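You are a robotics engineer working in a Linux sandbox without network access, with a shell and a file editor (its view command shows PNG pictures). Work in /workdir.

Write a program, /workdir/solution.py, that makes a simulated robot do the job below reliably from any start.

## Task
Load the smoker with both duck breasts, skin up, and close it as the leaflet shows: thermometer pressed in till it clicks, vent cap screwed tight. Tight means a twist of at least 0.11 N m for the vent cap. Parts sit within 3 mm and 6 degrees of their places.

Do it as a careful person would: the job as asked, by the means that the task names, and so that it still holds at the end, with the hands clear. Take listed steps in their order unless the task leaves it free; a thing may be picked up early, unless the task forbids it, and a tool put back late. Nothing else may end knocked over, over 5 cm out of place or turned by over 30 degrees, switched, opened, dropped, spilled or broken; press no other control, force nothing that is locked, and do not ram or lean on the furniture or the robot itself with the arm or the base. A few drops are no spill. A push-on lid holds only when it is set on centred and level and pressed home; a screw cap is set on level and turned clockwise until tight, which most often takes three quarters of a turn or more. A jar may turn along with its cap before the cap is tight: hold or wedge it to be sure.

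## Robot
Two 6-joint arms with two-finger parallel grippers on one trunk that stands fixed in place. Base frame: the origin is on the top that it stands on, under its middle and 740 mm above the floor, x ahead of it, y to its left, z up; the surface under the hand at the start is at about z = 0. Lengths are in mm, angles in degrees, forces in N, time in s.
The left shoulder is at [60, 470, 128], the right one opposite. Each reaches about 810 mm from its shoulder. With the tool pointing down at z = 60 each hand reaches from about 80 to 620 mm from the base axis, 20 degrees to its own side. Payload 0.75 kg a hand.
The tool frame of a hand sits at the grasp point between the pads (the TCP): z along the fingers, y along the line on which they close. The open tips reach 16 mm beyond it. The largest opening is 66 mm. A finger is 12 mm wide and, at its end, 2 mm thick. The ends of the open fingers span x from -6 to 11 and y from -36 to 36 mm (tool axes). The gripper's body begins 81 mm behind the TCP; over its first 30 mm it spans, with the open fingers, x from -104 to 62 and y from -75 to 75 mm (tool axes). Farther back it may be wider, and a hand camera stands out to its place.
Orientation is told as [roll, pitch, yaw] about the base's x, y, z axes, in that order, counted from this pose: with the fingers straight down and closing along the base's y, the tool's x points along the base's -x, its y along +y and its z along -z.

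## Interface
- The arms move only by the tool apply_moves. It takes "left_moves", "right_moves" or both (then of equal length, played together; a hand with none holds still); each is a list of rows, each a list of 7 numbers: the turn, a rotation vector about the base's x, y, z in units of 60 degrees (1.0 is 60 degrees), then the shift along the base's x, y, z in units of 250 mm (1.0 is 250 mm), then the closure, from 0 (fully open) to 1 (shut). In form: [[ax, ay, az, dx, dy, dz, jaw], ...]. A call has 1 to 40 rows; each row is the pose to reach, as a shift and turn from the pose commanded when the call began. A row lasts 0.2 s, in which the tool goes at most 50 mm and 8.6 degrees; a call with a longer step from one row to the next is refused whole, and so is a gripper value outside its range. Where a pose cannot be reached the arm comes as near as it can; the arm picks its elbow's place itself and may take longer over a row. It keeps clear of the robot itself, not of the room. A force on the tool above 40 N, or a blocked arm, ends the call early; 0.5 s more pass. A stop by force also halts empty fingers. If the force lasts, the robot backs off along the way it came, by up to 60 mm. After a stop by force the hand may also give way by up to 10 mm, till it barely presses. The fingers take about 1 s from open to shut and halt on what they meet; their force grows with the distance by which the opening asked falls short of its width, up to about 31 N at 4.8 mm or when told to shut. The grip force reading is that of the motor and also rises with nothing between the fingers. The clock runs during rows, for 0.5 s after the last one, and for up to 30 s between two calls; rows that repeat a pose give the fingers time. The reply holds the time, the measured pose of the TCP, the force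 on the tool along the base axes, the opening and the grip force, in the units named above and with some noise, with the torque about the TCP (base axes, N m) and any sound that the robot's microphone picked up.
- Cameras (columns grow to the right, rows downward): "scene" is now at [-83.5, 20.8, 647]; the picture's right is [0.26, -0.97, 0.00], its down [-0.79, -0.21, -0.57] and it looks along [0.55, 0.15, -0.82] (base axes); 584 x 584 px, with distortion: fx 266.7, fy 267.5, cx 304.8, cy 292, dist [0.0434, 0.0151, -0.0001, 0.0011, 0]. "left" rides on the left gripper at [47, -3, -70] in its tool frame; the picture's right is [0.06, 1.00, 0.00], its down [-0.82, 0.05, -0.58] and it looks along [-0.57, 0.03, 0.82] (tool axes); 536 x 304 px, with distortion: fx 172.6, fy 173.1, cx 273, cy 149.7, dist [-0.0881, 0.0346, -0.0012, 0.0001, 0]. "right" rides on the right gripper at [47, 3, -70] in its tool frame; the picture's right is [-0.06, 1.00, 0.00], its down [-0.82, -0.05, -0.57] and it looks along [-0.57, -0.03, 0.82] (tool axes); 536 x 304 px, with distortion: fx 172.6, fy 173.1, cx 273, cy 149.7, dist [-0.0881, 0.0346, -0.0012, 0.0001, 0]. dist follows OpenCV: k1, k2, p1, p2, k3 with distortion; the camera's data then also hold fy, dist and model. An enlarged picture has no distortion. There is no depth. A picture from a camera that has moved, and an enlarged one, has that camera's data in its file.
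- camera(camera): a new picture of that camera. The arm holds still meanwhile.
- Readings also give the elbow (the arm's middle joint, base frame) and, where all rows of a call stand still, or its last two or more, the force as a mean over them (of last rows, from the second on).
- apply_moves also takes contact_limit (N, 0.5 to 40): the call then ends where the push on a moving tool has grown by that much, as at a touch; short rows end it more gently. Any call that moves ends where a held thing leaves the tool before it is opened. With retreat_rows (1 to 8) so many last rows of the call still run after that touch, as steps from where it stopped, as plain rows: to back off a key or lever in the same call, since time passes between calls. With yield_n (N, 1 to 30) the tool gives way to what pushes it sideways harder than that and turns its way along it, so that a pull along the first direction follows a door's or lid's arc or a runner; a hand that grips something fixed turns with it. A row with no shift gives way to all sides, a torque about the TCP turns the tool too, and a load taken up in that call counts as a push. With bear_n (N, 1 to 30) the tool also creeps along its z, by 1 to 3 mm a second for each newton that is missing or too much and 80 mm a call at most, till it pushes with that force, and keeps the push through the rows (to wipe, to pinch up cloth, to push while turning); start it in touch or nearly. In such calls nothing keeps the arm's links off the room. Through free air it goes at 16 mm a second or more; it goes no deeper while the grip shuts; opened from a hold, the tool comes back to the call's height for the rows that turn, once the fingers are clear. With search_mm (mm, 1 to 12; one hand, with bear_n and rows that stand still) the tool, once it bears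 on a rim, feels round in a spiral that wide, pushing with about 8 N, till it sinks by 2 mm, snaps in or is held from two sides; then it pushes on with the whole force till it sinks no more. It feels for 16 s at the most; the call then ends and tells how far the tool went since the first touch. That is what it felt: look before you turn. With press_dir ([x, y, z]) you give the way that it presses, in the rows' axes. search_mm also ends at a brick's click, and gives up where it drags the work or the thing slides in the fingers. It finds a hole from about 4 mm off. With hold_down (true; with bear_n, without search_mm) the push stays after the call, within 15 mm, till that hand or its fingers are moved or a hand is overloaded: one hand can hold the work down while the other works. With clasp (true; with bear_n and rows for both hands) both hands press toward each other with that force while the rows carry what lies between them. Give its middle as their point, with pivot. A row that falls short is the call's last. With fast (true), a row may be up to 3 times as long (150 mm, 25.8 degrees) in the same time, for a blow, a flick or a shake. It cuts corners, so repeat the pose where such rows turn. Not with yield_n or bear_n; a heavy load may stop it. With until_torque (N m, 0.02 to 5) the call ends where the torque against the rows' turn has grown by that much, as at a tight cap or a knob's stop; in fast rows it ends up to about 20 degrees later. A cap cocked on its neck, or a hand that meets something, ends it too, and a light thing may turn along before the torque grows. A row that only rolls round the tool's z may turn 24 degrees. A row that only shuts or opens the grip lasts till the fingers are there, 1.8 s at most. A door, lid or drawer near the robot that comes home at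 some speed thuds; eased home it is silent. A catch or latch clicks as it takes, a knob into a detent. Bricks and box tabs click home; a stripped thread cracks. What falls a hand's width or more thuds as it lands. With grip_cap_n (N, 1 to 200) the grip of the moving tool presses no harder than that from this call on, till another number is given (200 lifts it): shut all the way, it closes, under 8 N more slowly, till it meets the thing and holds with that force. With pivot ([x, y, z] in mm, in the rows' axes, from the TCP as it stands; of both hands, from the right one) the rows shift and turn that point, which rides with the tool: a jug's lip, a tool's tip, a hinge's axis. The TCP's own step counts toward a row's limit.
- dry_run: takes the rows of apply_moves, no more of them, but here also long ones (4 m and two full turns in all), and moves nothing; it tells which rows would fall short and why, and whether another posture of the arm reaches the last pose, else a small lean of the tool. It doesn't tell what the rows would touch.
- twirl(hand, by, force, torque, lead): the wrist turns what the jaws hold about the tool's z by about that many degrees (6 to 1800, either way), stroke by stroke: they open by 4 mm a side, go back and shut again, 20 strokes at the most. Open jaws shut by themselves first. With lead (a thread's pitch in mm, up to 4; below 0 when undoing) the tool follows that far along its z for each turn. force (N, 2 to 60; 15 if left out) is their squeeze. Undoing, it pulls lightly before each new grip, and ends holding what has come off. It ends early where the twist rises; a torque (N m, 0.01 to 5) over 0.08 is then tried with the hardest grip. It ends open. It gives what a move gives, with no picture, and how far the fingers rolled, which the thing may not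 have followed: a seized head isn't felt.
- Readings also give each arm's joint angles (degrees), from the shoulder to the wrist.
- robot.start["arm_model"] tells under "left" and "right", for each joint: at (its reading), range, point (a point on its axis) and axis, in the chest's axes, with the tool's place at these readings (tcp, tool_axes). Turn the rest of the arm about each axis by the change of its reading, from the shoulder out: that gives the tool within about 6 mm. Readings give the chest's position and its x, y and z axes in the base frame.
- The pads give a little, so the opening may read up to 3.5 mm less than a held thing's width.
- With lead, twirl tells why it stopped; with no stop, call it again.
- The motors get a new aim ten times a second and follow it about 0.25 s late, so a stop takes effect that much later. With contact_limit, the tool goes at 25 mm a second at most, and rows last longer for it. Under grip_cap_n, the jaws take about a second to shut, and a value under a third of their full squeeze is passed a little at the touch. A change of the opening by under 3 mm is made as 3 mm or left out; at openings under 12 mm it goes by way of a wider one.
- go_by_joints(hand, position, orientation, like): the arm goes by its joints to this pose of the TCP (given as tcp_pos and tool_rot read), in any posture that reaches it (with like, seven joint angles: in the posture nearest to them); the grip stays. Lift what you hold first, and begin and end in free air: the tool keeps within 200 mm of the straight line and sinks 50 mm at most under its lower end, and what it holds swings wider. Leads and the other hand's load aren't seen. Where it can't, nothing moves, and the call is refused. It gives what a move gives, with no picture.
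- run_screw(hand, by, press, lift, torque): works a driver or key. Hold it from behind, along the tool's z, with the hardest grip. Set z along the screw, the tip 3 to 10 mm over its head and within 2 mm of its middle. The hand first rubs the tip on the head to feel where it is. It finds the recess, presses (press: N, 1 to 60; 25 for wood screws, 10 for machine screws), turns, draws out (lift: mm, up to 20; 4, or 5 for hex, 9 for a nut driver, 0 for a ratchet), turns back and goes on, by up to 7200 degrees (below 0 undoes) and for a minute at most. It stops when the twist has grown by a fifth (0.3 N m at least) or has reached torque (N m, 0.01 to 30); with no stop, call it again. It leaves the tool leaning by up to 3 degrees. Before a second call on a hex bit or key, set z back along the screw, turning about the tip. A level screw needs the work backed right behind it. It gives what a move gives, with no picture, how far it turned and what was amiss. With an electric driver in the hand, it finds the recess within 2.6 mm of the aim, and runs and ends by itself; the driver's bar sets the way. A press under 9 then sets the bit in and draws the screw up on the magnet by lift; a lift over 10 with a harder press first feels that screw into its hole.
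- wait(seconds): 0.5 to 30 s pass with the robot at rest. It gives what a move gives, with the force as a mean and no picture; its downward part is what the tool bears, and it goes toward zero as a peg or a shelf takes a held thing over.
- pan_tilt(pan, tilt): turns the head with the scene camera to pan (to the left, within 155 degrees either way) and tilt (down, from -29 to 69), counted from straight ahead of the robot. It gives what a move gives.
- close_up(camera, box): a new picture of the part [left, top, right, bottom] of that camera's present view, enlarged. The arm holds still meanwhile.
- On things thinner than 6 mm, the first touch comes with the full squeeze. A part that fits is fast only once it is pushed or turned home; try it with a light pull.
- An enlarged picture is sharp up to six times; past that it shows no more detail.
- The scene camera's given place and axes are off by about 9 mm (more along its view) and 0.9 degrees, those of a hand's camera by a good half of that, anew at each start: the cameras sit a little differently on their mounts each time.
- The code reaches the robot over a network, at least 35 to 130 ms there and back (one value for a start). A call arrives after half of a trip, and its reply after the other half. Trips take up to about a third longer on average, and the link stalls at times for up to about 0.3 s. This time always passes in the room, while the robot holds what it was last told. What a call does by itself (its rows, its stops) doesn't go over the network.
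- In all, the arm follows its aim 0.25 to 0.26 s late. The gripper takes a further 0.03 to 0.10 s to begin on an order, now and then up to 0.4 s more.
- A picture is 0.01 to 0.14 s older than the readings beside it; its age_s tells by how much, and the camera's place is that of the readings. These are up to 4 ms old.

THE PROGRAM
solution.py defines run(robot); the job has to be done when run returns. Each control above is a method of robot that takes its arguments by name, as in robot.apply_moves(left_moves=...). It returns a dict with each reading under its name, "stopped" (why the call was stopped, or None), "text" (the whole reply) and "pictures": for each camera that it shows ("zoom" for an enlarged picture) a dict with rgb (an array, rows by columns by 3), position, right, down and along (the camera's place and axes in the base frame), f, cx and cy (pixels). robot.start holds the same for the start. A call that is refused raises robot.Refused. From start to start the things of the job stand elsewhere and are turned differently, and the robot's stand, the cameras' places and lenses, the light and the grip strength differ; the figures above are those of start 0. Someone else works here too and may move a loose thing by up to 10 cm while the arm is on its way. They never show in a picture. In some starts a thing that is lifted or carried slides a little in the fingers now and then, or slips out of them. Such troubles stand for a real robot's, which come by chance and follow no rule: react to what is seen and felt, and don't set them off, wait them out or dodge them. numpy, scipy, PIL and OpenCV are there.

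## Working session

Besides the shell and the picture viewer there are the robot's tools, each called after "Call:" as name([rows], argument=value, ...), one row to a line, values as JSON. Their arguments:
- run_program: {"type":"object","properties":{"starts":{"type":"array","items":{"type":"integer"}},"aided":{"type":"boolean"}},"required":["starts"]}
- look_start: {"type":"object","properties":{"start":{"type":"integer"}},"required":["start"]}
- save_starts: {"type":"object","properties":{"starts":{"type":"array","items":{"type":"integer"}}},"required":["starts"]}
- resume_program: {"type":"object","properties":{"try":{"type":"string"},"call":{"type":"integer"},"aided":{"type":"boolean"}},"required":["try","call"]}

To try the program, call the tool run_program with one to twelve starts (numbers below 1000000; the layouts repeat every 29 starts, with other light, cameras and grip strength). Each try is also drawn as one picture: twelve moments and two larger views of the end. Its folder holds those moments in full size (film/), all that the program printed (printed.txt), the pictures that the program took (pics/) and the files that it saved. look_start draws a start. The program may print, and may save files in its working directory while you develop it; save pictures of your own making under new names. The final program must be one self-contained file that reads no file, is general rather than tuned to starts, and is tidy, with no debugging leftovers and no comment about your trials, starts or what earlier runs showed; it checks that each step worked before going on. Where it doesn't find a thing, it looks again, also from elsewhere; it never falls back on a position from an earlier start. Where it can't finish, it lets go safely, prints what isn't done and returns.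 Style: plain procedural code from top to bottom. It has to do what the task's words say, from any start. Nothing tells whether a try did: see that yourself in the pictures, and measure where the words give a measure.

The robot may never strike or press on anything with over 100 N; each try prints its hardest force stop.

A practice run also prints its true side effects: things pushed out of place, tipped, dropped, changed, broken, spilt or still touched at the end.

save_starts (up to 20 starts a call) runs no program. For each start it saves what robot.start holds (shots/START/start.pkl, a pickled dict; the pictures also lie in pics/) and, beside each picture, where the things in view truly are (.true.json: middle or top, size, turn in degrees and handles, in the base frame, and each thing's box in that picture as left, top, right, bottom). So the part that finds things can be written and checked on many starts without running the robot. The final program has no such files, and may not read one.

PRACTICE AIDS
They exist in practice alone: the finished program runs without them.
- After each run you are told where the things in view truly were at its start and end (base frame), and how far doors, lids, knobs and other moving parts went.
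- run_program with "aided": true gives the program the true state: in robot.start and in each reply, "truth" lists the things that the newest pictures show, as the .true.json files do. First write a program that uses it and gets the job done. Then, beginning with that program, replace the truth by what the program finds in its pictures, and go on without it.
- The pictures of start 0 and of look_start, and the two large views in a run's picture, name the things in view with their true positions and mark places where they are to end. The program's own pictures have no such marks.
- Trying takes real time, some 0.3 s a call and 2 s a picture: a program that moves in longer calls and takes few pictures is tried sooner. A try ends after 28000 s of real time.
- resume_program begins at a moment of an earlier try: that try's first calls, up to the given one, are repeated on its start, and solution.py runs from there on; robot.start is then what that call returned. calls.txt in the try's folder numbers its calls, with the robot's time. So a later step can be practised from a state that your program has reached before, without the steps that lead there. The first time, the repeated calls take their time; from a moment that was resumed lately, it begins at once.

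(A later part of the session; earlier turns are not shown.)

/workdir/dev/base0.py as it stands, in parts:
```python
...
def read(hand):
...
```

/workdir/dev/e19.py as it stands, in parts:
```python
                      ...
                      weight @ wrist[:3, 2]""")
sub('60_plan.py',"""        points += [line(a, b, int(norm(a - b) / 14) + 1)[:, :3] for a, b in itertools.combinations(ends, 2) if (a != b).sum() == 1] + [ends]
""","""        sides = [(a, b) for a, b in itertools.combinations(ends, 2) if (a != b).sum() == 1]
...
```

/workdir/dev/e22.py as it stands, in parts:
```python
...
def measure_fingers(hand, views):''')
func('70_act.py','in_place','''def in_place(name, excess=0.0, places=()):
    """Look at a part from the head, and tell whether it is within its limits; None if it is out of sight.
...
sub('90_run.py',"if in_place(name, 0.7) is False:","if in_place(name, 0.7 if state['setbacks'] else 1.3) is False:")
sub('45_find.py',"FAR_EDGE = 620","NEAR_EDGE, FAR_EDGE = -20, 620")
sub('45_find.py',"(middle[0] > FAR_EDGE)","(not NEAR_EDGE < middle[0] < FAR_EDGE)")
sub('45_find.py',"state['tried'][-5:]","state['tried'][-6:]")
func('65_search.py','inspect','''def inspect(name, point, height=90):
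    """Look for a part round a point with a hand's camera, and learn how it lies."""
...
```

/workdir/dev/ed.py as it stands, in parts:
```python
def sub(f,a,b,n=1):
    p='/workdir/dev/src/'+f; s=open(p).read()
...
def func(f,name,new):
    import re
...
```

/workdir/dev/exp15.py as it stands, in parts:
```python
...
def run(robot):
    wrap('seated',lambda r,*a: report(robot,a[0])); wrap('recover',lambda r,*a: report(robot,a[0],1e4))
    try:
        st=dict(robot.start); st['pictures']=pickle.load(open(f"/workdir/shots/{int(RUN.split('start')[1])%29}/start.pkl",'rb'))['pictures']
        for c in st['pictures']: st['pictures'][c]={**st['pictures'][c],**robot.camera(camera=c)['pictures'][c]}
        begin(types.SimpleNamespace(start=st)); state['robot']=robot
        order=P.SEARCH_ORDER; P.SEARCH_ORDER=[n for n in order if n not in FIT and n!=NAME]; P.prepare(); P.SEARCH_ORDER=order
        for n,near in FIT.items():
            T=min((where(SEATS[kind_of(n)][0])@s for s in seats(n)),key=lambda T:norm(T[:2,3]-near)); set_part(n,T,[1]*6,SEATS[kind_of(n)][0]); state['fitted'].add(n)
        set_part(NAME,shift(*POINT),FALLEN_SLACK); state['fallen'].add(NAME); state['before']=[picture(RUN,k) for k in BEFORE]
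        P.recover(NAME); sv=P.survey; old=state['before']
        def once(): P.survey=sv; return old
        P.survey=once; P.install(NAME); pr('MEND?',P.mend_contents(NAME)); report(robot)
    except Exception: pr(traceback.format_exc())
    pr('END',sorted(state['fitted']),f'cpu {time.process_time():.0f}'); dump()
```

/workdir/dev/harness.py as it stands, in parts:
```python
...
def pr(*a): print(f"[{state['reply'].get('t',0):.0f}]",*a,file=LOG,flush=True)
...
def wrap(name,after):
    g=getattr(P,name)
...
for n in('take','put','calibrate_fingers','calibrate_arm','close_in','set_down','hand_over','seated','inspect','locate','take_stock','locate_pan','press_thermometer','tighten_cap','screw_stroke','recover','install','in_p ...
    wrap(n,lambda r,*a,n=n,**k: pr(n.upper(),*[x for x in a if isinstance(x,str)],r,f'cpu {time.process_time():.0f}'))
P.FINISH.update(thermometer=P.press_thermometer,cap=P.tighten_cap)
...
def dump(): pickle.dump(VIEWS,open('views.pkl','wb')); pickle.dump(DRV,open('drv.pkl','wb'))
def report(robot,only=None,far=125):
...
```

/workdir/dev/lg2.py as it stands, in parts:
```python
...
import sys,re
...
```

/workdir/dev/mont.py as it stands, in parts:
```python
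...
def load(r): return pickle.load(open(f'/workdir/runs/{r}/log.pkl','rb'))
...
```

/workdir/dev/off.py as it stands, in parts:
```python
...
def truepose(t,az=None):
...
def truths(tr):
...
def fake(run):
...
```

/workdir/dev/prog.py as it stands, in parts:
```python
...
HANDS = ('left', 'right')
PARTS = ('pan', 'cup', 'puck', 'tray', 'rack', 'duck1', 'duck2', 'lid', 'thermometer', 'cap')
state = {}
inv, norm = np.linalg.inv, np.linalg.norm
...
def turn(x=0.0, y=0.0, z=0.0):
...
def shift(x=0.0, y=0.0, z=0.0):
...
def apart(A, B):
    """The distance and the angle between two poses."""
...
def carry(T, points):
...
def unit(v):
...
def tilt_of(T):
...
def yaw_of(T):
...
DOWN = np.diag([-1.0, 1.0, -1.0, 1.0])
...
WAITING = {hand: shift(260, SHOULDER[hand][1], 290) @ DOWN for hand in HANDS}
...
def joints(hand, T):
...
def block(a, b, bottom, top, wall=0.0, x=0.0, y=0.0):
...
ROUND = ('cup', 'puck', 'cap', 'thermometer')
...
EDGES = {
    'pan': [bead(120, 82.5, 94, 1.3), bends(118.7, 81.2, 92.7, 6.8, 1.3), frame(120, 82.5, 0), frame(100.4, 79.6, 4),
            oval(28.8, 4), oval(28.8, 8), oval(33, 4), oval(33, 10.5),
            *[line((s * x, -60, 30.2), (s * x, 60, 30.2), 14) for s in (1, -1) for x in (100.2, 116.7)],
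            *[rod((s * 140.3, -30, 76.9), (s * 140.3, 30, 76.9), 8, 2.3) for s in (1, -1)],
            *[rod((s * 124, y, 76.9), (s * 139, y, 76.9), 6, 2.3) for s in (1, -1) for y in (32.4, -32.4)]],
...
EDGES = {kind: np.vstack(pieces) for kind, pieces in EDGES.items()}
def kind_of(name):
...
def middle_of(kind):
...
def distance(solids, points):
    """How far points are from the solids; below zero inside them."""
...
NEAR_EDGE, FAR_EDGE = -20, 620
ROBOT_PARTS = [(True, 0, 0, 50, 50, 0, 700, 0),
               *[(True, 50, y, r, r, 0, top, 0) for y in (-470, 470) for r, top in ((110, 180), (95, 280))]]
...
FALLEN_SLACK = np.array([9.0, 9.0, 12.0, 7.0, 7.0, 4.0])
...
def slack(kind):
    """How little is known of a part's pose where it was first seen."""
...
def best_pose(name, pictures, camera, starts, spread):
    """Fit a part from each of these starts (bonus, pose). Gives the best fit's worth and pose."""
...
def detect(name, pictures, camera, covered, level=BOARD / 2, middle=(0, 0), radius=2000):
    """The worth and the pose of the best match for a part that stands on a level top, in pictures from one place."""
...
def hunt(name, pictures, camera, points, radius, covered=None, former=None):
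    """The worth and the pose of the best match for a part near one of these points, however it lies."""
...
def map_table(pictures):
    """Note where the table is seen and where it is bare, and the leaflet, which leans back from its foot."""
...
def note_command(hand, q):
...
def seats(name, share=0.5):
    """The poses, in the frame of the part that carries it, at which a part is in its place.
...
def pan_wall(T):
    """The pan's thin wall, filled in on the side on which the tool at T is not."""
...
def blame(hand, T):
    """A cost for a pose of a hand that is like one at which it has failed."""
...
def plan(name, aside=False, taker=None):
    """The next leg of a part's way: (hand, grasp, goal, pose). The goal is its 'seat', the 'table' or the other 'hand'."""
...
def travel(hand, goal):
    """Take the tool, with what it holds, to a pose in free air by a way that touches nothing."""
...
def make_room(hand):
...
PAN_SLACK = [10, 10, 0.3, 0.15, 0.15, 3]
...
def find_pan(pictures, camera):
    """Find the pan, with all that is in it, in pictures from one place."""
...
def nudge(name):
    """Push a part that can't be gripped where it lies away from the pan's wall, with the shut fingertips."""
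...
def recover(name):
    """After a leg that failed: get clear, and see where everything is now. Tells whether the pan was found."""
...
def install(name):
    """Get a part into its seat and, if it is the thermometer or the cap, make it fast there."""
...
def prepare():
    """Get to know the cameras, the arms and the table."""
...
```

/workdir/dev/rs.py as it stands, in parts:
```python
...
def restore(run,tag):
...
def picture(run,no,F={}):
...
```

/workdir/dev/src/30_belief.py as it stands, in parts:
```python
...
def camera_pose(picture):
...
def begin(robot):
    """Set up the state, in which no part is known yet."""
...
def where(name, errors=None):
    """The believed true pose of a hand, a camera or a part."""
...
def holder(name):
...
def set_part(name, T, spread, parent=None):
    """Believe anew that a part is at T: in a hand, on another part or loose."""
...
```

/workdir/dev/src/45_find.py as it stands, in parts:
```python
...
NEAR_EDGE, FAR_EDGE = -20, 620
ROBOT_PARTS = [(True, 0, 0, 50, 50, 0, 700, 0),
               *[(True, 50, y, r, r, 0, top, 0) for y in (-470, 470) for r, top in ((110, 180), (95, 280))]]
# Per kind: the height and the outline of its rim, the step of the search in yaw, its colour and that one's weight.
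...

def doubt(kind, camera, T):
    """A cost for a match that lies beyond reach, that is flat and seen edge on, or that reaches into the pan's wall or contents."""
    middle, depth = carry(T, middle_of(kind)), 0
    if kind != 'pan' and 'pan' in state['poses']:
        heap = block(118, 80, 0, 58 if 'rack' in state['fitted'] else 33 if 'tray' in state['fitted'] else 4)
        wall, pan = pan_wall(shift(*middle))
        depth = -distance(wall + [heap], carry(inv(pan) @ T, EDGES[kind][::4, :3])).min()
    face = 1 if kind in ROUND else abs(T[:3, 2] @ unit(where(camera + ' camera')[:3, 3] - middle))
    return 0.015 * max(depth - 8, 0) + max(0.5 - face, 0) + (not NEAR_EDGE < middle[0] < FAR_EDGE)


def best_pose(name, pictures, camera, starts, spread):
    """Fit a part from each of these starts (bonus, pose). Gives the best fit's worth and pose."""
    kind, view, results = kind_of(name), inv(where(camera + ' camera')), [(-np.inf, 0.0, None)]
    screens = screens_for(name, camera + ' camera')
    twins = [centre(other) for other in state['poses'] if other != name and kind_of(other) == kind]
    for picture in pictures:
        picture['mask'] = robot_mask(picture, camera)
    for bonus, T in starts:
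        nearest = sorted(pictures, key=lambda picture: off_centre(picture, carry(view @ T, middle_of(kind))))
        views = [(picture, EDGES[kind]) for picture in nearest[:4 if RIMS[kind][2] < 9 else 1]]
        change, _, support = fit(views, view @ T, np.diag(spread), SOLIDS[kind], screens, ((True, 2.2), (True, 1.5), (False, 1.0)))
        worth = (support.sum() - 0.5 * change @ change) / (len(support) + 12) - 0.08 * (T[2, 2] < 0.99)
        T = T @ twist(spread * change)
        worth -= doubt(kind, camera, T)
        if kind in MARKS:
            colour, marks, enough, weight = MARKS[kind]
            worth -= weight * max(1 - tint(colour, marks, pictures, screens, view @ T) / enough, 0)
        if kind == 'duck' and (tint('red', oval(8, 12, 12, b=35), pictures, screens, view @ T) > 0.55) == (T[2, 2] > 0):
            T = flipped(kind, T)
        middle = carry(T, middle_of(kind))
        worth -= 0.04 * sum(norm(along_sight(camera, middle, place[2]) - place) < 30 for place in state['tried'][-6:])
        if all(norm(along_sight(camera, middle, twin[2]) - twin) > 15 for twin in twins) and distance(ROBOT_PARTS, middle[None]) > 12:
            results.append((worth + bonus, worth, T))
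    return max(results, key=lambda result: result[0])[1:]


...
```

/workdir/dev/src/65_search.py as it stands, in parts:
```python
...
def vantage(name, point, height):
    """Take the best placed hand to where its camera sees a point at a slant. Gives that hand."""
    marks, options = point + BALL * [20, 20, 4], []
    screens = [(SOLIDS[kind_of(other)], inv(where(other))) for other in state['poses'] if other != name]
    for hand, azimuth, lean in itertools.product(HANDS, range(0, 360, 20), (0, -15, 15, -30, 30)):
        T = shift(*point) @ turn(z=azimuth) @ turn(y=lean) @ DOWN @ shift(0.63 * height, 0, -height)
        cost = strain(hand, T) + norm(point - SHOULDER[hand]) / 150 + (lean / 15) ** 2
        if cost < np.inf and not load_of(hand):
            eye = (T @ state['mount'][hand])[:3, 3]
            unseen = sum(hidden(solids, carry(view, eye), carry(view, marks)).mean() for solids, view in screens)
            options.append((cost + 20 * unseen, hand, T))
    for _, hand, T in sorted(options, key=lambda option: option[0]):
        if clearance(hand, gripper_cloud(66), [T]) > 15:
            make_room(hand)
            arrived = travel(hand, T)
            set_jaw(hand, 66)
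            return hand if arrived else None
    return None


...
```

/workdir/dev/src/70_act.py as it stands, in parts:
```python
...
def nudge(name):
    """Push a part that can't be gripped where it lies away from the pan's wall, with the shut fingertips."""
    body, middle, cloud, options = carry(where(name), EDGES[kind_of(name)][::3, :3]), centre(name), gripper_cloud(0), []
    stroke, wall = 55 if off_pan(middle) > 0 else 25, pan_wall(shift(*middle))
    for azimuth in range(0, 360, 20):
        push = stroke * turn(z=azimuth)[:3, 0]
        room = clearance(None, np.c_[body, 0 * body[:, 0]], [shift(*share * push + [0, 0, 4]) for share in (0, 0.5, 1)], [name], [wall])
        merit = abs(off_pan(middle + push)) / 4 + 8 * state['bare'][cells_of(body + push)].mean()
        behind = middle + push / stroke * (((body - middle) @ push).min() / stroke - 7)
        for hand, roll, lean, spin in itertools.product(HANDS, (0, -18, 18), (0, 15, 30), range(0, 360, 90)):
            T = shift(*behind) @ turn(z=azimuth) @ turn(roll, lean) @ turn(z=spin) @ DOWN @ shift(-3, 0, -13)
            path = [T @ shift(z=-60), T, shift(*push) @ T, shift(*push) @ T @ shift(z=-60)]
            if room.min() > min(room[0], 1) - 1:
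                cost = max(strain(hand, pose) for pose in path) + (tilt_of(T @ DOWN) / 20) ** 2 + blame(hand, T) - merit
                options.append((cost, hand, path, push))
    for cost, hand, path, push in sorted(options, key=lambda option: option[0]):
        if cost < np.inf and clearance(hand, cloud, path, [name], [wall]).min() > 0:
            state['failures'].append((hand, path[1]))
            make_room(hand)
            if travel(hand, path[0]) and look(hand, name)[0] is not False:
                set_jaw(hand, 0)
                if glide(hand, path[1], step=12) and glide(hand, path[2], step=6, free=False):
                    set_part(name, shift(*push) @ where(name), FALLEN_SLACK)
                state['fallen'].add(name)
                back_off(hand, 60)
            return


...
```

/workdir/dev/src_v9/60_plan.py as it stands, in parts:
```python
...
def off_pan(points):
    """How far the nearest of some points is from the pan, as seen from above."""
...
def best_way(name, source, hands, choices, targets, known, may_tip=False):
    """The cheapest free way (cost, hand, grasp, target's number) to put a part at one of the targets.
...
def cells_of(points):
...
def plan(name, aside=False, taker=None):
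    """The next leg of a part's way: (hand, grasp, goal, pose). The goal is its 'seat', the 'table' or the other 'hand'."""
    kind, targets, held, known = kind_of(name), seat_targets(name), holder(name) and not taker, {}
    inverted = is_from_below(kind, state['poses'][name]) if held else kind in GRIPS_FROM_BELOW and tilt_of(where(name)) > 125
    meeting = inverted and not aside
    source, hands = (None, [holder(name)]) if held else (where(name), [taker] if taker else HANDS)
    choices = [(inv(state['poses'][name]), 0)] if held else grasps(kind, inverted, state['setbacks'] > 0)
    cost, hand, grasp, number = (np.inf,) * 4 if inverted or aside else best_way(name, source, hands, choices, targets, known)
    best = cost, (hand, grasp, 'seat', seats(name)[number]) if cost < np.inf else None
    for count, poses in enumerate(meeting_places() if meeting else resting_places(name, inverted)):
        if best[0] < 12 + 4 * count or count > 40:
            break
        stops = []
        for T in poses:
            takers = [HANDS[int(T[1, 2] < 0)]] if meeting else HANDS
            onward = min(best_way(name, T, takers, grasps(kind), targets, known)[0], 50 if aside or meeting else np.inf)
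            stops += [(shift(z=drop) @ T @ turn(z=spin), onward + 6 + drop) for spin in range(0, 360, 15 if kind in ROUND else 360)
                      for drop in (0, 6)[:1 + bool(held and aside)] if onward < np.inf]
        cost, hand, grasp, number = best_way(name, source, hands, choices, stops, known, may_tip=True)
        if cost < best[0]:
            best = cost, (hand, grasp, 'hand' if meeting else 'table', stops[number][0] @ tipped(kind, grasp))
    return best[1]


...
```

```bash
cd /workdir/dev; cat > t40.py <<'E'
# plans for parts that lie at awkward places
from rs import *
run='034_start439'; fake(run)
pics=[picture(run,k) for k in range(9,19)]; state['head']=camera_pose(pics[0])
for h in HANDS: state['q'][h]=joints(h,WAITING[h]); note_command(h,state['q'][h])
print(find_pan.__name__)
w,T=detect('pan',pics,'scene',['leaflet'],0); print(w,T[:3,3],yaw_of(T))
set_part('pan',shift(*T[:2,3])@turn(z=yaw_of(T)),PAN_SLACK); map_table(pics)
set_part('lid',where('pan')@seats('lid')[0],[1]*6,'pan'); state['fitted']|={'lid'}
pickle.dump({k:v for k,v in state.items() if k not in('robot','lens','before')},open('base439.pkl','wb'))
E
python t40.py; cat > t41.py <<'E'
from rs import *
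def base():
    fake('034_start439'); state.update(pickle.load(open('base439.pkl','rb')))
def lying(n,x,y,az):
    T=shift(x,y,21.8)@turn(z=az)@turn(y=61)@shift(z=-44.4) if n=='thermometer' else shift(x,y,EDGES[n][:,0].max())@turn(z=az)@turn(y=90)@shift(*-middle_of(n)) if az is not None else shift(x,y)
    c=carry(T,middle_of(n)); return shift(x-c[0],y-c[1])@T
class Done(Exception): pass
def try_nudge(n):
    got=[]; tr,mr=P.travel,P.make_room
    P.travel=lambda h,T:got.append((h,T)); P.make_room=lambda h:None
    t=time.time(); P.nudge(n); P.travel,P.make_room=tr,mr
    return (f"{got[0][0]} tilt {tilt_of(got[0][1]@DOWN):.0f}" if got else 'none')+f' {time.time()-t:.0f}s'
if __name__=='__main__':
  for x,y in eval(sys.argv[2]):
    for az in range(0,360,60):
        base(); n=sys.argv[1]; set_part(n,lying(n,x,y,az),[1]*6); state['setbacks']=2; t=time.time(); leg=plan(n)
        print(x,y,az,'room',distance(ROBOT_PARTS,carry(where(n),EDGES[n][:,:3])).min().round(),leg and (leg[0],leg[2],round(tilt_of(where(n)@leg[1]@DOWN))),f'{time.time()-t:.0f}s',leg is None and try_nudge(n),flush=True)
E
python t41.py thermometer "[(61,-22),(75,-25)]"
```

```text
find_pan
0.7204934249401371 [333.9  75.3  -3.7] 25.635681852794036
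61 -22 0 room -2.0 ('left', 'seat', 41) 1s False
61 -22 60 room -4.0 None 363s none 2s
Still running in the background as job /tmp/bash_jobs.1000/adb8b386d3f2 (pid 14391).
```

```bash
cd /workdir/dev; python tl.py 034_439 1000 1400 | fold -w 200 | head -30
```

```text
#580/c1130/t1006:288,-351,179  #581/c1132/t1008:270,-361,144  #582/c1134/t1009:260,-372,116  #583/c1141/t1022:Sx11  #594/c1154/t1044:86,-180,114  #595/c1155/t1048:85,-179,114  #596/c1156/t1054:86,-178
,114  #597/c1159/t1090:Sx11  #608/c1172/t1111:145,-165,107  #609/c1173/t1115:145,-164,107  #610/c1174/t1119:145,-163,107  #611/c1177/t1156:Sx11  #622/c1190/t1194:145,-165,107  #623/c1191/t1200:145,-16
3,107x2  #625/c1195/t1240:Sx11  #636/c1208/t1278:145,-164,108  #637/c1209/t1282:145,-163,109  #638/c1210/t1286:145,-162,109  #639/c1213/t1323:Sx11  #650/c1226/t1361:145,-164,106  #651/c1227/t1367:145,
-163,107  #652/c1228/t1372:145,-162,107
```

```bash
kill -- -$(cat /tmp/bash_jobs.1000/adb8b386d3f2/pid); cd /workdir/dev; python raw.py 1.0 2 034_439:608 034_439:609 034_439:594 034_439:610
```

```text
(no output)
```

View /workdir/view/a.png

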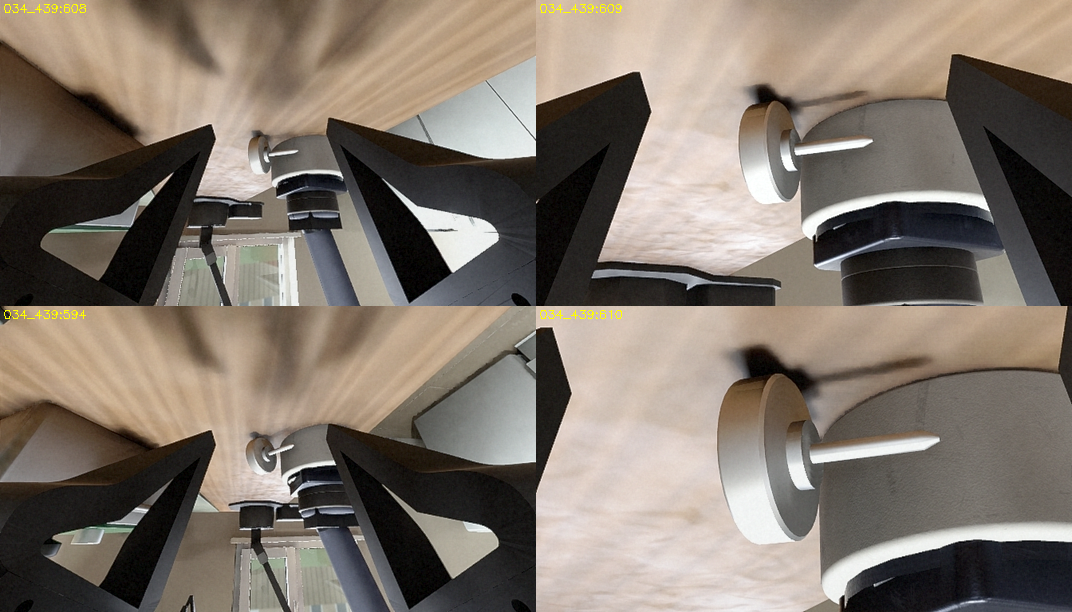

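```bash
cd /workdir/dev; cat > e23.py <<'E'
from ed import *
sub('70_act.py','''"""Push a part that can't be gripped where it lies away from the pan's wall, with the shut fingertips."""''',
 '''"""Push a part that can't be gripped where it lies away from the pan's wall or the robot, with the shut fingertips."""''')
sub('70_act.py',"""        merit = abs(off_pan(middle + push)) / 4 + 8 * state['bare'][cells_of(body + push)].mean()
""","""        end = (middle + push)[None]
        merit = min(abs(off_pan(end)), *distance(ROBOT_PARTS, end), end[0, 0] - NEAR_EDGE) / 4
        merit += 8 * state['bare'][cells_of(body + push)].mean()
""")
sub('70_act.py',"(0, -18, 18), (0, 15, 30)","(0, -18, 18, -35, 35, -50, 50), (0, 15, 30)")
sub('60_plan.py',"""    best = cost, (hand,""","""    if cost == np.inf and not holder(name) and best_way(name, source, hands, choices, [(source, 0)], known)[0] == np.inf:
        return None
    best = cost, (hand,""")
E
python e23.py && ./build.sh; sed -i 's/turn(y=61)@shift(z=-44.4)/turn(y=TILT)@shift(z=-44.4)/; s/^class Done.*/TILT=int(sys.argv[3]) if len(sys.argv)>3 else 61/' t41.py; timeout 500 python t41.py thermometer "[(61,-22)]" 90
```

```text
61 -22 0 room -5.0 ('left', 'seat', 52) 1s False
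61 -22 60 room -3.0 None 307s none 2sTraceback (most recent call last):
  File "/workdir/dev/e23.py", line 10, in <module>
    sub('60_plan.py',"""    best = cost, (hand,""","""    if cost == np.inf and not holder(name) and best_way(name, source, hands, choices, [(source, 0)], known)[0] == np.inf:
    ~~~^^^^^^^^^^^^^^^^^^^^^^^^^^^^^^^^^^^^^^^^^^^^^^^^^^^^^^^^^^^^^^^^^^^^^^^^^^^^^^^^^^^^^^^^^^^^^^^^^^^^^^^^^^^^^^^^^^^^^^^^^^^^^^^^^^^^^^^^^^^^^^^^^^^^^^^^^^^^^^^^^^^^^^^^
            return None
            ^^^^^^^^^^^
        best = cost, (hand,""")
        ^^^^^^^^^^^^^^^^^^^^^^^
  File "/workdir/dev/ed.py", line 3, in sub
    assert s.count(a)>=1 and (n==0 or s.count(a)==n),(f,a[:60],s.count(a)); open(p,'w').write(s.replace(a,b))
           ^^^^^^^^^^^^^^^^^^^^^^^^^^^^^^^^^^^^^^^^^
AssertionError: ('60_plan.py', '    best = cost, (hand,', 2)
```

```bash
cd /workdir/dev; cat > e24.py <<'E'
from ed import *
sub('60_plan.py',"""    best = cost, (hand, grasp, 'seat',""","""    if cost == np.inf and not holder(name) and best_way(name, source, hands, choices, [(source, 0)], known)[0] == np.inf:
        return None
    best = cost, (hand, grasp, 'seat',""")
E
python e24.py && ./build.sh && timeout 500 python t41.py thermometer "[(61,-22)]" 90
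```

```text
61 -22 0 room -5.0 ('left', 'seat', 52) 0s False
61 -22 60 room -3.0 None 1s right tilt 35 2s
61 -22 120 room -15.0 None 1s right tilt 46 2s
61 -22 180 room -10.0 None 1s right tilt 46 2s
61 -22 240 room -8.0 None 1s right tilt 46 2s
61 -22 300 room 0.0 ('right', 'seat', 42) 0s False
```

```bash
cd /workdir/dev; python tl.py 034_439 960 1030 | fold -w 200; cat > exp17.py <<'E'
# resume helper: the lid is on, NAME has fallen near POINT
from harness import *
import harness,traceback
from rs import picture
RUN,NAME,POINT,BEFORE=eval(open('/workdir/dev/exp17.txt').read())
def run(robot):
    wrap('seated',lambda r,*a: report(robot,a[0])); wrap('recover',lambda r,*a: report(robot,a[0],1e4))
    try:
        st=dict(robot.start); st['pictures']=pickle.load(open(f"/workdir/shots/{int(RUN.split('start')[1])%29}/start.pkl",'rb'))['pictures']
        for c in st['pictures']: st['pictures'][c]={**st['pictures'][c],**robot.camera(camera=c)['pictures'][c]}
        begin(types.SimpleNamespace(start=st)); state['robot']=robot
        state['fitted']|=set(PARTS[1:8]); lk=P.look; dt=P.detect; L=[]
        def detect(n,*a,**k):
            r=dt(n,*a,**k)
            if n=='lid': L.append(r[1])
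            return r
        def look(c,*n):
            if 'pan' in state['poses'] and 'lid' not in state['poses']:
                set_part('lid',min((where('pan')@shift(z=87.5)@turn(z=y) for y in (0,180)),key=lambda T:apart(T,L[-1])[1]),[1]*6,'pan')
            return lk(c,*n)
        P.look,P.detect=look,detect
        order=P.SEARCH_ORDER; P.SEARCH_ORDER=[n for n in order if n!=NAME]; P.prepare(); P.SEARCH_ORDER=order
        set_part(NAME,shift(*POINT),FALLEN_SLACK); state['fallen'].add(NAME); state['before']=[picture(RUN,k) for k in BEFORE]
        P.recover(NAME); sv=P.survey; old=state['before']
        def once(): P.survey=sv; return old
        P.survey=once; P.install(NAME); report(robot)
    except Exception: pr(traceback.format_exc())
    pr('END',sorted(state['fitted']),f'cpu {time.process_time():.0f}'); dump()
E
sed -n 1138,1143p ../runs/034_start439/calls.txt
```

```text
#572/c1114/t967:261,399,257  #573/c1115/t971:261,399,256  #574/c1120/t986:100,-264,254x2  #576/c1122/t990:100,-263,254  #577/c1125/t996:178,-275,186x3  #580/c1130/t1006:288,-351,179  #581/c1132/t1008:
270,-361,144  #582/c1134/t1009:260,-372,116  #583/c1141/t1022:Sx10
1138 1016.7 s apply_moves
1139 1020.7 s apply_moves
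1140 1021.5 s go_by_joints
1141 1021.6 s close_up
1142 1021.7 s close_up
1143 1021.8 s close_up
```

```bash
cd /workdir/dev; python tl.py 034_439 880 970 | fold -w 200
```

```text
#548/c1066/t880:338,70,214  #549/c1067/t880:S  #550/c1069/t883:338,71,206  #551/c1070/t883:S  #552/c1072/t890:339,72,204  #553/c1073/t890:S  #554/c1077/t894:340,70,260  #555/c1081/t904:Sx9  #564/c1092
/t912:284,-462,182  #565/c1093/t915:283,-462,181  #566/c1098/t928:315,347,252  #567/c1099/t932:316,346,253  #568/c1104/t942:311,-217,255  #569/c1105/t945:312,-217,256  #570/c1108/t951:292,-138,301  #5
71/c1109/t955:292,-137,301  #572/c1114/t967:261,399,257
```

```bash
cd /workdir/dev; echo "('034_start439','thermometer',(200,-330,4),range(555,564))" > exp17.txt; printf "import sys; sys.path.insert(0,'/workdir/dev')\nfrom exp17 import run\n" > ../solution.py; python raw.py .7 3 034_439:564 034_439:565 034_439:576 034_439:579 034_439:581 034_439:582
```

```text
(no output)
```

View /workdir/view/a.png

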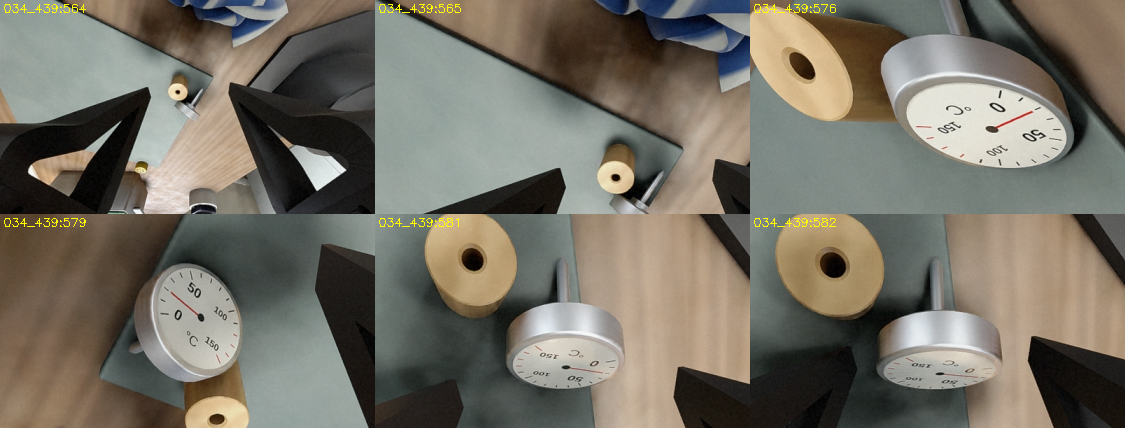

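Call:
resume_program(try="034_start439", call=1140, aided=true)

```text
start 439: the program ran to its end; ended at 2015 s after 400 calls; force stops 0; side effects: none; picture: runs/036_start439/film.png
truly, at the start (base frame, mm): smoker pan middle [333.0, 65.0, 47.0], turned -155.0 degrees; steel cup middle [294.0, 300.0, 17.0], turned -89.0 degrees; oak chip puck middle [431.0, 294.0, 19.0], turned -98.0 degrees; drip tray middle [296.0, 476.0, 20.0], turned -93.0 degrees; wire rack middle [460.0, 460.0, 37.0], turned -90.0 degrees; duck breast middle [199.0, -296.0, 19.0], turned -73.0 degrees; duck breast middle [315.0, -337.0, 22.0], turned 6.0 degrees; smoker lid middle [443.0, -249.0, 29.0], turned -89.0 degrees; dial thermometer middle [233.0, -377.0, 22.0], turned -16.0 degrees; vent cap middle [260.0, -122.0, 18.0], turned -74.0 degrees; duck board middle [374.0, -270.0, 22.0], turned -89.0 degrees; smoker leaflet middle [646.0, 106.0, 133.0], turned -90.0 degrees; rack board middle [373.0, 415.0, 5.0], turned -90.0 degrees
truly, at the end (base frame, mm): smoker pan middle [333.0, 66.0, 47.0], turned -155.0 degrees; smoker lid middle [334.0, 67.0, 107.0], turned 25.0 degrees; dial thermometer middle [61.0, -22.0, 23.0], turned -47.0 degrees; vent cap middle [260.0, -123.0, 18.0], turned -74.0 degrees; blue tea towel middle [324.0, -539.0, 27.0], its own corners [[218.0, -469.0, 1.0], [353.0, -543.0, 1.0], [464.0, -525.0, 4.0], [230.0, -510.0, 38.0]], 15% lying open; rack board middle [373.0, 415.0, 5.0], turned -90.0 degrees; duck board middle [374.0, -270.0, 22.0], turned -89.0 degrees
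```

```bash
cd /workdir/dev; python lg2.py 036 439 | head -70; grep -A8 Traceback ../runs/036_start439/log.txt
```

```text
1030 detect lid scene #9 0.83 334 76 84 y26 t1
1030 detect cap scene #9 0.73 265 -113 4 y0 t2
1038 CALIBRATE_ARM left False
1047 CALIBRATE_ARM left False
1052 detect th scene #31 0.27 164 -455 -2 y-30 t51
1052 hunt th scene #31 -0.00 305 -360 9 y-0 t60
1052 hunt th scene #31 0.21 256 -340 45 y1 t116
1052 hunt th scene #31 0.43 49 -26 19 y-1 t80
1052 detect th scene #31 0.28 166 18 102 y28 t62
1052 detect holder scene #31 0.73 268 -376 7 y0 t0
1052 TRUE th -283 35 -2 y-72 t92 c 61 -22 23 | bel -304 26 17 t85
1072 detect th right #43 0.22 33 55 11 y-0 t3
1072 hunt th right #43 0.33 100 40 29 y-6 t88
1072 detect th right #44 0.12 89 15 0 y0 t8
1072 hunt th right #44 0.14 102 33 30 y3 t96
1072 PLAN th none
1086 detect th scene #46 0.29 164 -453 -2 y-30 t51
1086 hunt th scene #46 0.45 47 -27 19 y-3 t88
1086 hunt th scene #46 0.01 273 -330 32 y1 t40
1086 hunt th scene #46 0.43 48 -27 18 y-2 t86
1086 detect th scene #46 0.29 166 19 102 y27 t61
1086 TRUE th -283 35 -2 y-72 t92 c 61 -22 23 | bel -306 27 17 t92
1104 detect th right #58 0.33 41 54 3 y0 t3
1104 hunt th right #58 0.36 100 39 29 y-6 t88
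1104 detect th right #59 0.12 88 14 1 y0 t5
1104 hunt th right #59 0.30 100 36 31 y-4 t89
1104 PLAN th none
1118 detect th scene #61 0.27 163 -453 -2 y-31 t51
1118 hunt th scene #61 0.39 47 -26 18 y-2 t87
1118 hunt th scene #61 0.22 255 -338 45 y1 t116
1118 hunt th scene #61 0.33 49 -25 18 y-1 t81
1118 detect th scene #61 0.28 166 18 102 y27 t61
1118 hunt th scene #61 0.34 49 -25 18 y-0 t81
1118 TRUE th -283 35 -2 y-72 t92 c 61 -22 23 | bel -306 27 17 t92
1155 detect th right #73 0.30 40 56 2 y0 t2
1155 hunt th right #73 0.36 100 42 29 y-6 t88
1155 detect th right #74 0.18 35 61 -0 y-4 t62
1155 hunt th right #74 0.20 24 26 7 y9 t76
1155 PLAN th none
1181 NUDGE th None
1188 detect th scene #77 0.14 473 271 7 y0 t6
1188 hunt th scene #77 0.33 48 -26 19 y-2 t85
1188 hunt th scene #77 0.22 255 -338 45 y1 t116
1188 hunt th scene #77 0.30 49 -25 18 y-2 t80
1188 detect th scene #77 0.28 167 18 102 y27 t61
1188 hunt th scene #77 0.30 49 -25 18 y-1 t80
1188 TRUE th -283 35 -2 y-72 t92 c 61 -22 23 | bel -306 27 17 t92
1225 detect th right #89 0.32 41 54 0 y-0 t10
1225 hunt th right #89 0.30 27 32 8 y13 t69
1225 detect th right #90 0.29 40 50 3 y0 t5
1225 hunt th right #90 0.26 36 7 19 y-7 t78
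1225 PLAN th left seat lean 32 98 0 -15 165 span 364
1247 CLOSE_IN th left False
1250 TAKE th left False
1254 detect th scene #93 0.13 221 539 4 y0 t4
1254 hunt th scene #93 0.26 48 -25 18 y-7 t83
1254 hunt th scene #93 0.21 256 -339 44 y1 t116
1254 hunt th scene #93 0.27 48 -25 18 y-2 t83
1254 detect th scene #93 0.29 167 18 102 y27 t61
1254 hunt th scene #93 0.26 49 -25 18 y-1 t80
1254 TRUE th -283 35 -2 y-72 t92 c 61 -22 23 | bel -178 16 102 t61
1290 detect th left #105 0.12 280 -91 2 y114 t69
1290 hunt th left #105 0.02 246 75 142 y-18 t105
1290 detect th left #106 0.11 231 -161 4 y58 t62
1290 hunt th left #106 0.18 193 -9 90 y2 t89
1301 detect th left #107 0.26 537 310 3 y-0 t2
1301 hunt th left #107 0.22 567 330 60 y-16 t137
1301 detect th left #108 0.19 578 283 8 y90 t87
1301 hunt th left #108 0.29 525 262 -9 y-15 t41
1315 detect th left #110 0.19 521 246 1 y0 t3Exception ignored on flushing sys.stdout:
BrokenPipeError: [Errno 32] Broken pipe
```

```bash
cd /workdir/dev; ls ../runs/036_start439/pics | wc -l; ls ../runs/036_start439 | head -30; cat raw.py
```

```text
540
calls.txt
drv.pkl
film
film.png
log.txt
ov
pics
printed.txt
solution.py
state_hunt_thermometer_left_105.pkl
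state_hunt_thermometer_left_106.pkl
state_hunt_thermometer_left_107.pkl
state_hunt_thermometer_left_108.pkl
state_hunt_thermometer_left_110.pkl
state_hunt_thermometer_left_111.pkl
state_hunt_thermometer_left_221.pkl
state_hunt_thermometer_left_222.pkl
state_hunt_thermometer_left_236.pkl
state_hunt_thermometer_left_237.pkl
state_hunt_thermometer_left_251.pkl
state_hunt_thermometer_left_252.pkl
state_hunt_thermometer_right_125.pkl
state_hunt_thermometer_right_126.pkl
state_hunt_thermometer_right_141.pkl
state_hunt_thermometer_right_142.pkl
state_hunt_thermometer_right_157.pkl
state_hunt_thermometer_right_158.pkl
state_hunt_thermometer_right_173.pkl
state_hunt_thermometer_right_174.pkl
state_hunt_thermometer_right_189.pkl
# python raw.py scale cols RUN_START:no ... raw pictures
from rs import *
sc=float(sys.argv[1]); cols=int(sys.argv[2]); ims=[]
for a in sys.argv[3:]:
    r,n=a.split(':'); r=r.replace('_','_start'); p=picture(r,int(n)); im=(255*(p['rgb'][:,:,::-1]/255.)**.8).astype(np.uint8); k=sc*536/im.shape[1]*(.567 if im.shape[0]>400 else 1)
    im=cv2.resize(im,None,fx=k,fy=k,interpolation=cv2.INTER_AREA); cv2.putText(im,a,(3,12),0,.4,(0,255,255),1); ims.append(im)
rows=[]; 
for i in range(0,len(ims),cols):
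    H=max(x.shape[0] for x in ims[i:i+cols]); rows.append(np.hstack([np.pad(x,((0,H-x.shape[0]),(0,0),(0,0))) for x in ims[i:i+cols]]))
W=max(r.shape[1] for r in rows); cv2.imwrite('/workdir/view/a.png',np.vstack([np.pad(r,((0,0),(0,W-r.shape[1]),(0,0))) for r in rows]))
```

```bash
cd /workdir/dev; python raw.py 1 2 036_439:43 036_439:58 036_439:73 036_439:89; grep -n "see#1[0-9] \|see#2[0-9] " ../runs/036_start439/log.txt | head -20
```

```text
8:[1030]   see#17 s pan ok q0.73 n85 m0.4 d 0.5 -2.1 -4.1 -0.0 0.2 -0.1
11:[1030]   see#18 s cap ok q0.89 n64 m0.1 d -0.4 -0.1 0.4 0.3 -0.3 -0.0
13:[1038]   see#19 l pan FAIL q0.33 n67 m1.0 d 9.3 -10.8 4.5 -1.7 -1.6 -0.8
14:[1038]   see#19 l pan FAIL q0.33 n67 m1.0 d 9.2 -10.8 4.5 -1.7 -1.5 -0.9
16:[1043]   see#28 s pan ok q0.60 n96 m1.7 d -0.7 0.1 -0.2 -0.3 0.3 0.1
18:[1043]   see#29 s cap ok q0.88 n64 m0.1 d -0.0 -0.0 -0.0 -0.0 0.0 0.0
```

View /workdir/view/a.png

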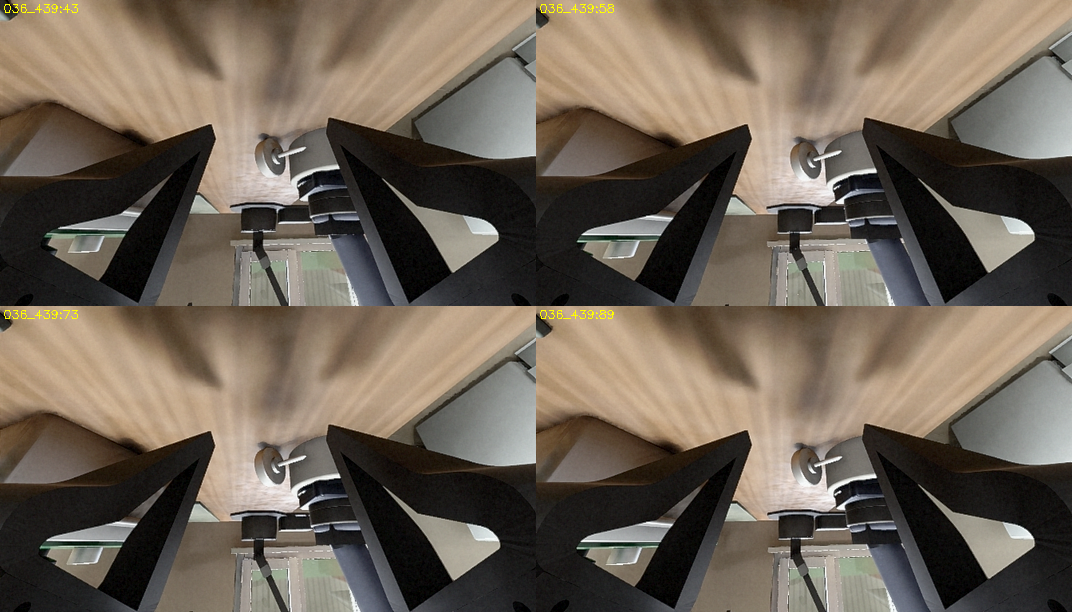

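```bash
cd /workdir/dev; cat > t42.py <<'E'
from rs import *
run='036_start439'
for no in (43,58):
    a=restore(run,f'hunt_thermometer_right_{no}'); state['reply']['pictures']={}
    p=picture(run,no); print(a[3:5],where('right camera')[:3,3])
    for lim in (0,1):
        if lim: P.ROBOT_PARTS=[(True,0,0,1,1,0,1,0)]
        w,T=hunt('thermometer',[p],'right',a[3],a[4]); print(w,carry(T,middle_of('thermometer')),tilt_of(T))
        w,T=best_pose('thermometer',[p],'right',[(0,where('thermometer'))],slack('thermometer')); print('  exp',w,T is not None and (carry(T,middle_of('thermometer')),tilt_of(T)))
    P.ROBOT_PARTS=ROBOT_PARTS
E
python t42.py
```

```text
Traceback (most recent call last):
  File "/workdir/dev/t42.py", line 4, in <module>
    a=restore(run,f'hunt_thermometer_right_{no}'); state['reply']['pictures']={}
  File "/workdir/dev/rs.py", line 4, in restore
    f=sorted(glob.glob(f'/workdir/runs/{run}/state_{tag}*.pkl'))[0]; S=pickle.load(open(f,'rb')); fake(run); args=S.pop('args',None); state.update(S); return args
                                                                                                  ~~~~^^^^^
  File "/workdir/dev/off.py", line 30, in fake
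    j=json.load(open(f'/workdir/runs/{run}/pics/000_{c}.json')); st['pictures'][c].update({k:j[k] for k in('f','cx','cy') if k in j})
                ~~~~^^^^^^^^^^^^^^^^^^^^^^^^^^^^^^^^^^^^^^^^^^
FileNotFoundError: [Errno 2] No such file or directory: '/workdir/runs/036_start439/pics/000_scene.json'
```

```bash
cd /workdir/dev; ls ../runs/036_start439/pics | head -5; for c in scene left right; do cp ../runs/034_start439/pics/000_$c.json ../runs/036_start439/pics/; done; python t42.py
```

```text
1200_scene.json
1200_scene.png
1201_right.json
1201_right.png
1202_left.json
([array([68.1, -6.6, 19.9])], 70) [  92.6 -173.7  106.9]
0.3339849759468626 [80.8 19.8 29.9] 88.19747691206555
  exp 0.0 False
0.43978663455617234 [58.8 -4.1 31.5] 92.03690316549186
  exp 0.17634595232030853 (array([60.6, -2.8, 29. ]), np.float64(84.09850495028134))
([array([67.1, -7.1, 17. ])], 70) [  91.6 -174.3  103.3]
0.36141791907487536 [81.  18.8 31. ] 87.74881062681341
  exp 0.0 False
0.33664954351489007 [50.4 15.2 22.6] 85.36160676723082
  exp 0.324086475361965 (array([58.8, -2.4, 31.4]), np.float64(90.40065368154116))
```

```bash
cd /workdir/dev; cat > e25.py <<'E'
from ed import *
func('45_find.py','doubt','''def doubt(kind, camera, T):
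    """A cost for a match that lies beyond reach, that is flat and seen edge on, or that reaches into the robot, the pan or its contents."""
    middle, body = carry(T, middle_of(kind)), carry(T, EDGES[kind][::4, :3])
    depth = -distance([block(50, 50, -99, 700)[:0] or solid[:5] + (-99,) + solid[6:] for solid in ROBOT_PARTS], body).min()
    if kind != 'pan' and 'pan' in state['poses']:
        heap = block(118, 80, 0, 58 if 'rack' in state['fitted'] else 33 if 'tray' in state['fitted'] else 4)
        wall, pan = pan_wall(shift(*middle))
        depth = max(depth, -distance(wall + [heap], carry(inv(pan), body)).min())
    face = 1 if kind in ROUND else abs(T[:3, 2] @ unit(where(camera + ' camera')[:3, 3] - middle))
    return 0.015 * max(depth - 8, 0) + max(0.5 - face, 0) + (not NEAR_EDGE < middle[0] < FAR_EDGE)
''')
sub('45_find.py',"[block(50, 50, -99, 700)[:0] or solid[:5] + (-99,) + solid[6:] for solid in ROBOT_PARTS]","ROBOT_PARTS")
sub('45_find.py',"""ROBOT_PARTS = [(True, 0, 0, 50, 50, 0, 700, 0),
               *[(True, 50, y, r, r, 0, top, 0) for""","""ROBOT_PARTS = [(True, 0, 0, 50, 50, -99, 700, 0),
               *[(True, 50, y, r, r, -99, top, 0) for""")
sub('45_find.py',"distance(ROBOT_PARTS, middle[None]) > 12","distance(ROBOT_PARTS, middle[None]) > 0")
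sub('65_search.py',"options.append((cost + 20 * unseen, hand, T))","options.append((cost + 20 * unseen + blame(hand, T), hand, T))")
sub('65_search.py',"""            make_room(hand)
            arrived = travel(hand, T)""","""            state['failures'].append((hand, T))
            make_room(hand)
            arrived = travel(hand, T)""")
sub('65_search.py','''"""Take the best placed hand to where its camera sees a point at a slant. Gives that hand."""''','''"""Take the best placed hand to where its camera sees a point at a slant, from a new side each time. Gives that hand."""''')
E
python e25.py && ./build.sh && sed -i "s/            return lk(c,\*n)/            return lk(c,*(('lid',) if n==('pan',) and c!='scene' else n))/" exp17.py; grep -n "ROBOT_PARTS" src/*.py | cut -c1-150; python - <<'E'
import sys; sys.path.insert(0,'/workdir/dev')
from rs import *
run='036_start439'
for no in (43,58,73):
    a=restore(run,f'hunt_thermometer_right_{no}'); p=picture(run,no)
    w,T=hunt('thermometer',[p],'right',a[3],a[4]); print(w,carry(T,middle_of('thermometer')),tilt_of(T))
E
```

```text
src/45_find.py:7:ROBOT_PARTS = [(True, 0, 0, 50, 50, -99, 700, 0),
src/45_find.py:114:    best[distance(ROBOT_PARTS, np.c_[grid.reshape(-1, 2), np.ones(best.size)]).reshape(best.shape) < 5] = -9
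src/45_find.py:155:    depth = -distance(ROBOT_PARTS, body).min()
src/45_find.py:185:        if all(norm(along_sight(camera, middle, twin[2]) - twin) > 15 for twin in twins) and distance(ROBOT_PARTS, middle[None]) > 
src/60_plan.py:32:    least = np.minimum(points[:, 2], distance(ROBOT_PARTS, points))
src/70_act.py:94:        merit = min(abs(off_pan(end)), *distance(ROBOT_PARTS, end), end[0, 0] - NEAR_EDGE) / 4
0.41849450336754196 [58.7 -5.7 32.1] 91.56035961084734
0.37403274568361733 [58.8 -2.  31.5] 91.93874675013961
0.3980958702026371 [58.7 -1.3 31.7] 91.78942234676624
```

```bash
cd /workdir/dev; python - <<'E'
from off import *
m=[]
for s in range(29):
    tr=truths(json.load(open(glob.glob(f'/workdir/shots/{s}/pics/*scene.true.json')[0])))
    m.append(min((distance(ROBOT_PARTS,carry(truepose(t),EDGES[kind_of(n)][:,:3])).min().round(),n) for n,t in tr.items()))
print(sorted(m)[:6])
E
python mock.py exp12 2 9 2>&1 | tail -5
```

```text
The smoker is loaded and closed.
== 2 440s 558c cpu 25 cup:l0 puc:l0 tra:l0 rac:l0 duc:l8 duc:r24 lid:r0 >170,0 lid:l0 [PLAN thermometer none] the:r164 the:l24 >98,0 cap:r16 >110,0 cap:l8
The smoker is loaded and closed.
== 9 412s 584c cpu 24 cup:l0 puc:l0 tra:l0 rac:l0 duc:l8 duc:r16 >110,0 duc:l16 lid:r0 >170,-60 lid:l0 the:r16 >101,0 the:l16 cap:l0Traceback (most recent call last):
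  File "<stdin>", line 4, in <module>
  File "/workdir/dev/off.py", line 17, in truths
    n=NAMES.get(t['name'])
                ~^^^^^^^^
TypeError: string indices must be integers, not 'str'
```

Call:
resume_program(try="034_start439", call=1140, aided=true)

```text
start 439: the program ran to its end; ended at 1831 s after 361 calls; force stops 0; side effects: none; picture: runs/037_start439/film.png
truly, at the start (base frame, mm): smoker pan middle [333.0, 65.0, 47.0], turned -155.0 degrees; steel cup middle [294.0, 300.0, 17.0], turned -89.0 degrees; oak chip puck middle [431.0, 294.0, 19.0], turned -98.0 degrees; drip tray middle [296.0, 476.0, 20.0], turned -93.0 degrees; wire rack middle [460.0, 460.0, 37.0], turned -90.0 degrees; duck breast middle [199.0, -296.0, 19.0], turned -73.0 degrees; duck breast middle [315.0, -337.0, 22.0], turned 6.0 degrees; smoker lid middle [443.0, -249.0, 29.0], turned -89.0 degrees; dial thermometer middle [233.0, -377.0, 22.0], turned -16.0 degrees; vent cap middle [260.0, -122.0, 18.0], turned -74.0 degrees; duck board middle [374.0, -270.0, 22.0], turned -89.0 degrees; smoker leaflet middle [646.0, 106.0, 133.0], turned -90.0 degrees; rack board middle [373.0, 415.0, 5.0], turned -90.0 degrees
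truly, at the end (base frame, mm): smoker pan middle [333.0, 66.0, 47.0], turned -155.0 degrees; smoker lid middle [334.0, 66.0, 107.0], turned 25.0 degrees; dial thermometer middle [423.0, 107.0, 97.0], turned -175.0 degrees; vent cap middle [260.0, -123.0, 18.0], turned -74.0 degrees; smoker leaflet middle [646.0, 106.0, 133.0], turned -90.0 degrees; blue tea towel middle [324.0, -539.0, 27.0], its own corners [[218.0, -469.0, 1.0], [353.0, -543.0, 1.0], [464.0, -525.0, 4.0], [230.0, -510.0, 38.0]], 15% lying open; duck board middle [374.0, -270.0, 22.0], turned -89.0 degrees; rack board middle [373.0, 415.0, 5.0], turned -90.0 degrees
```

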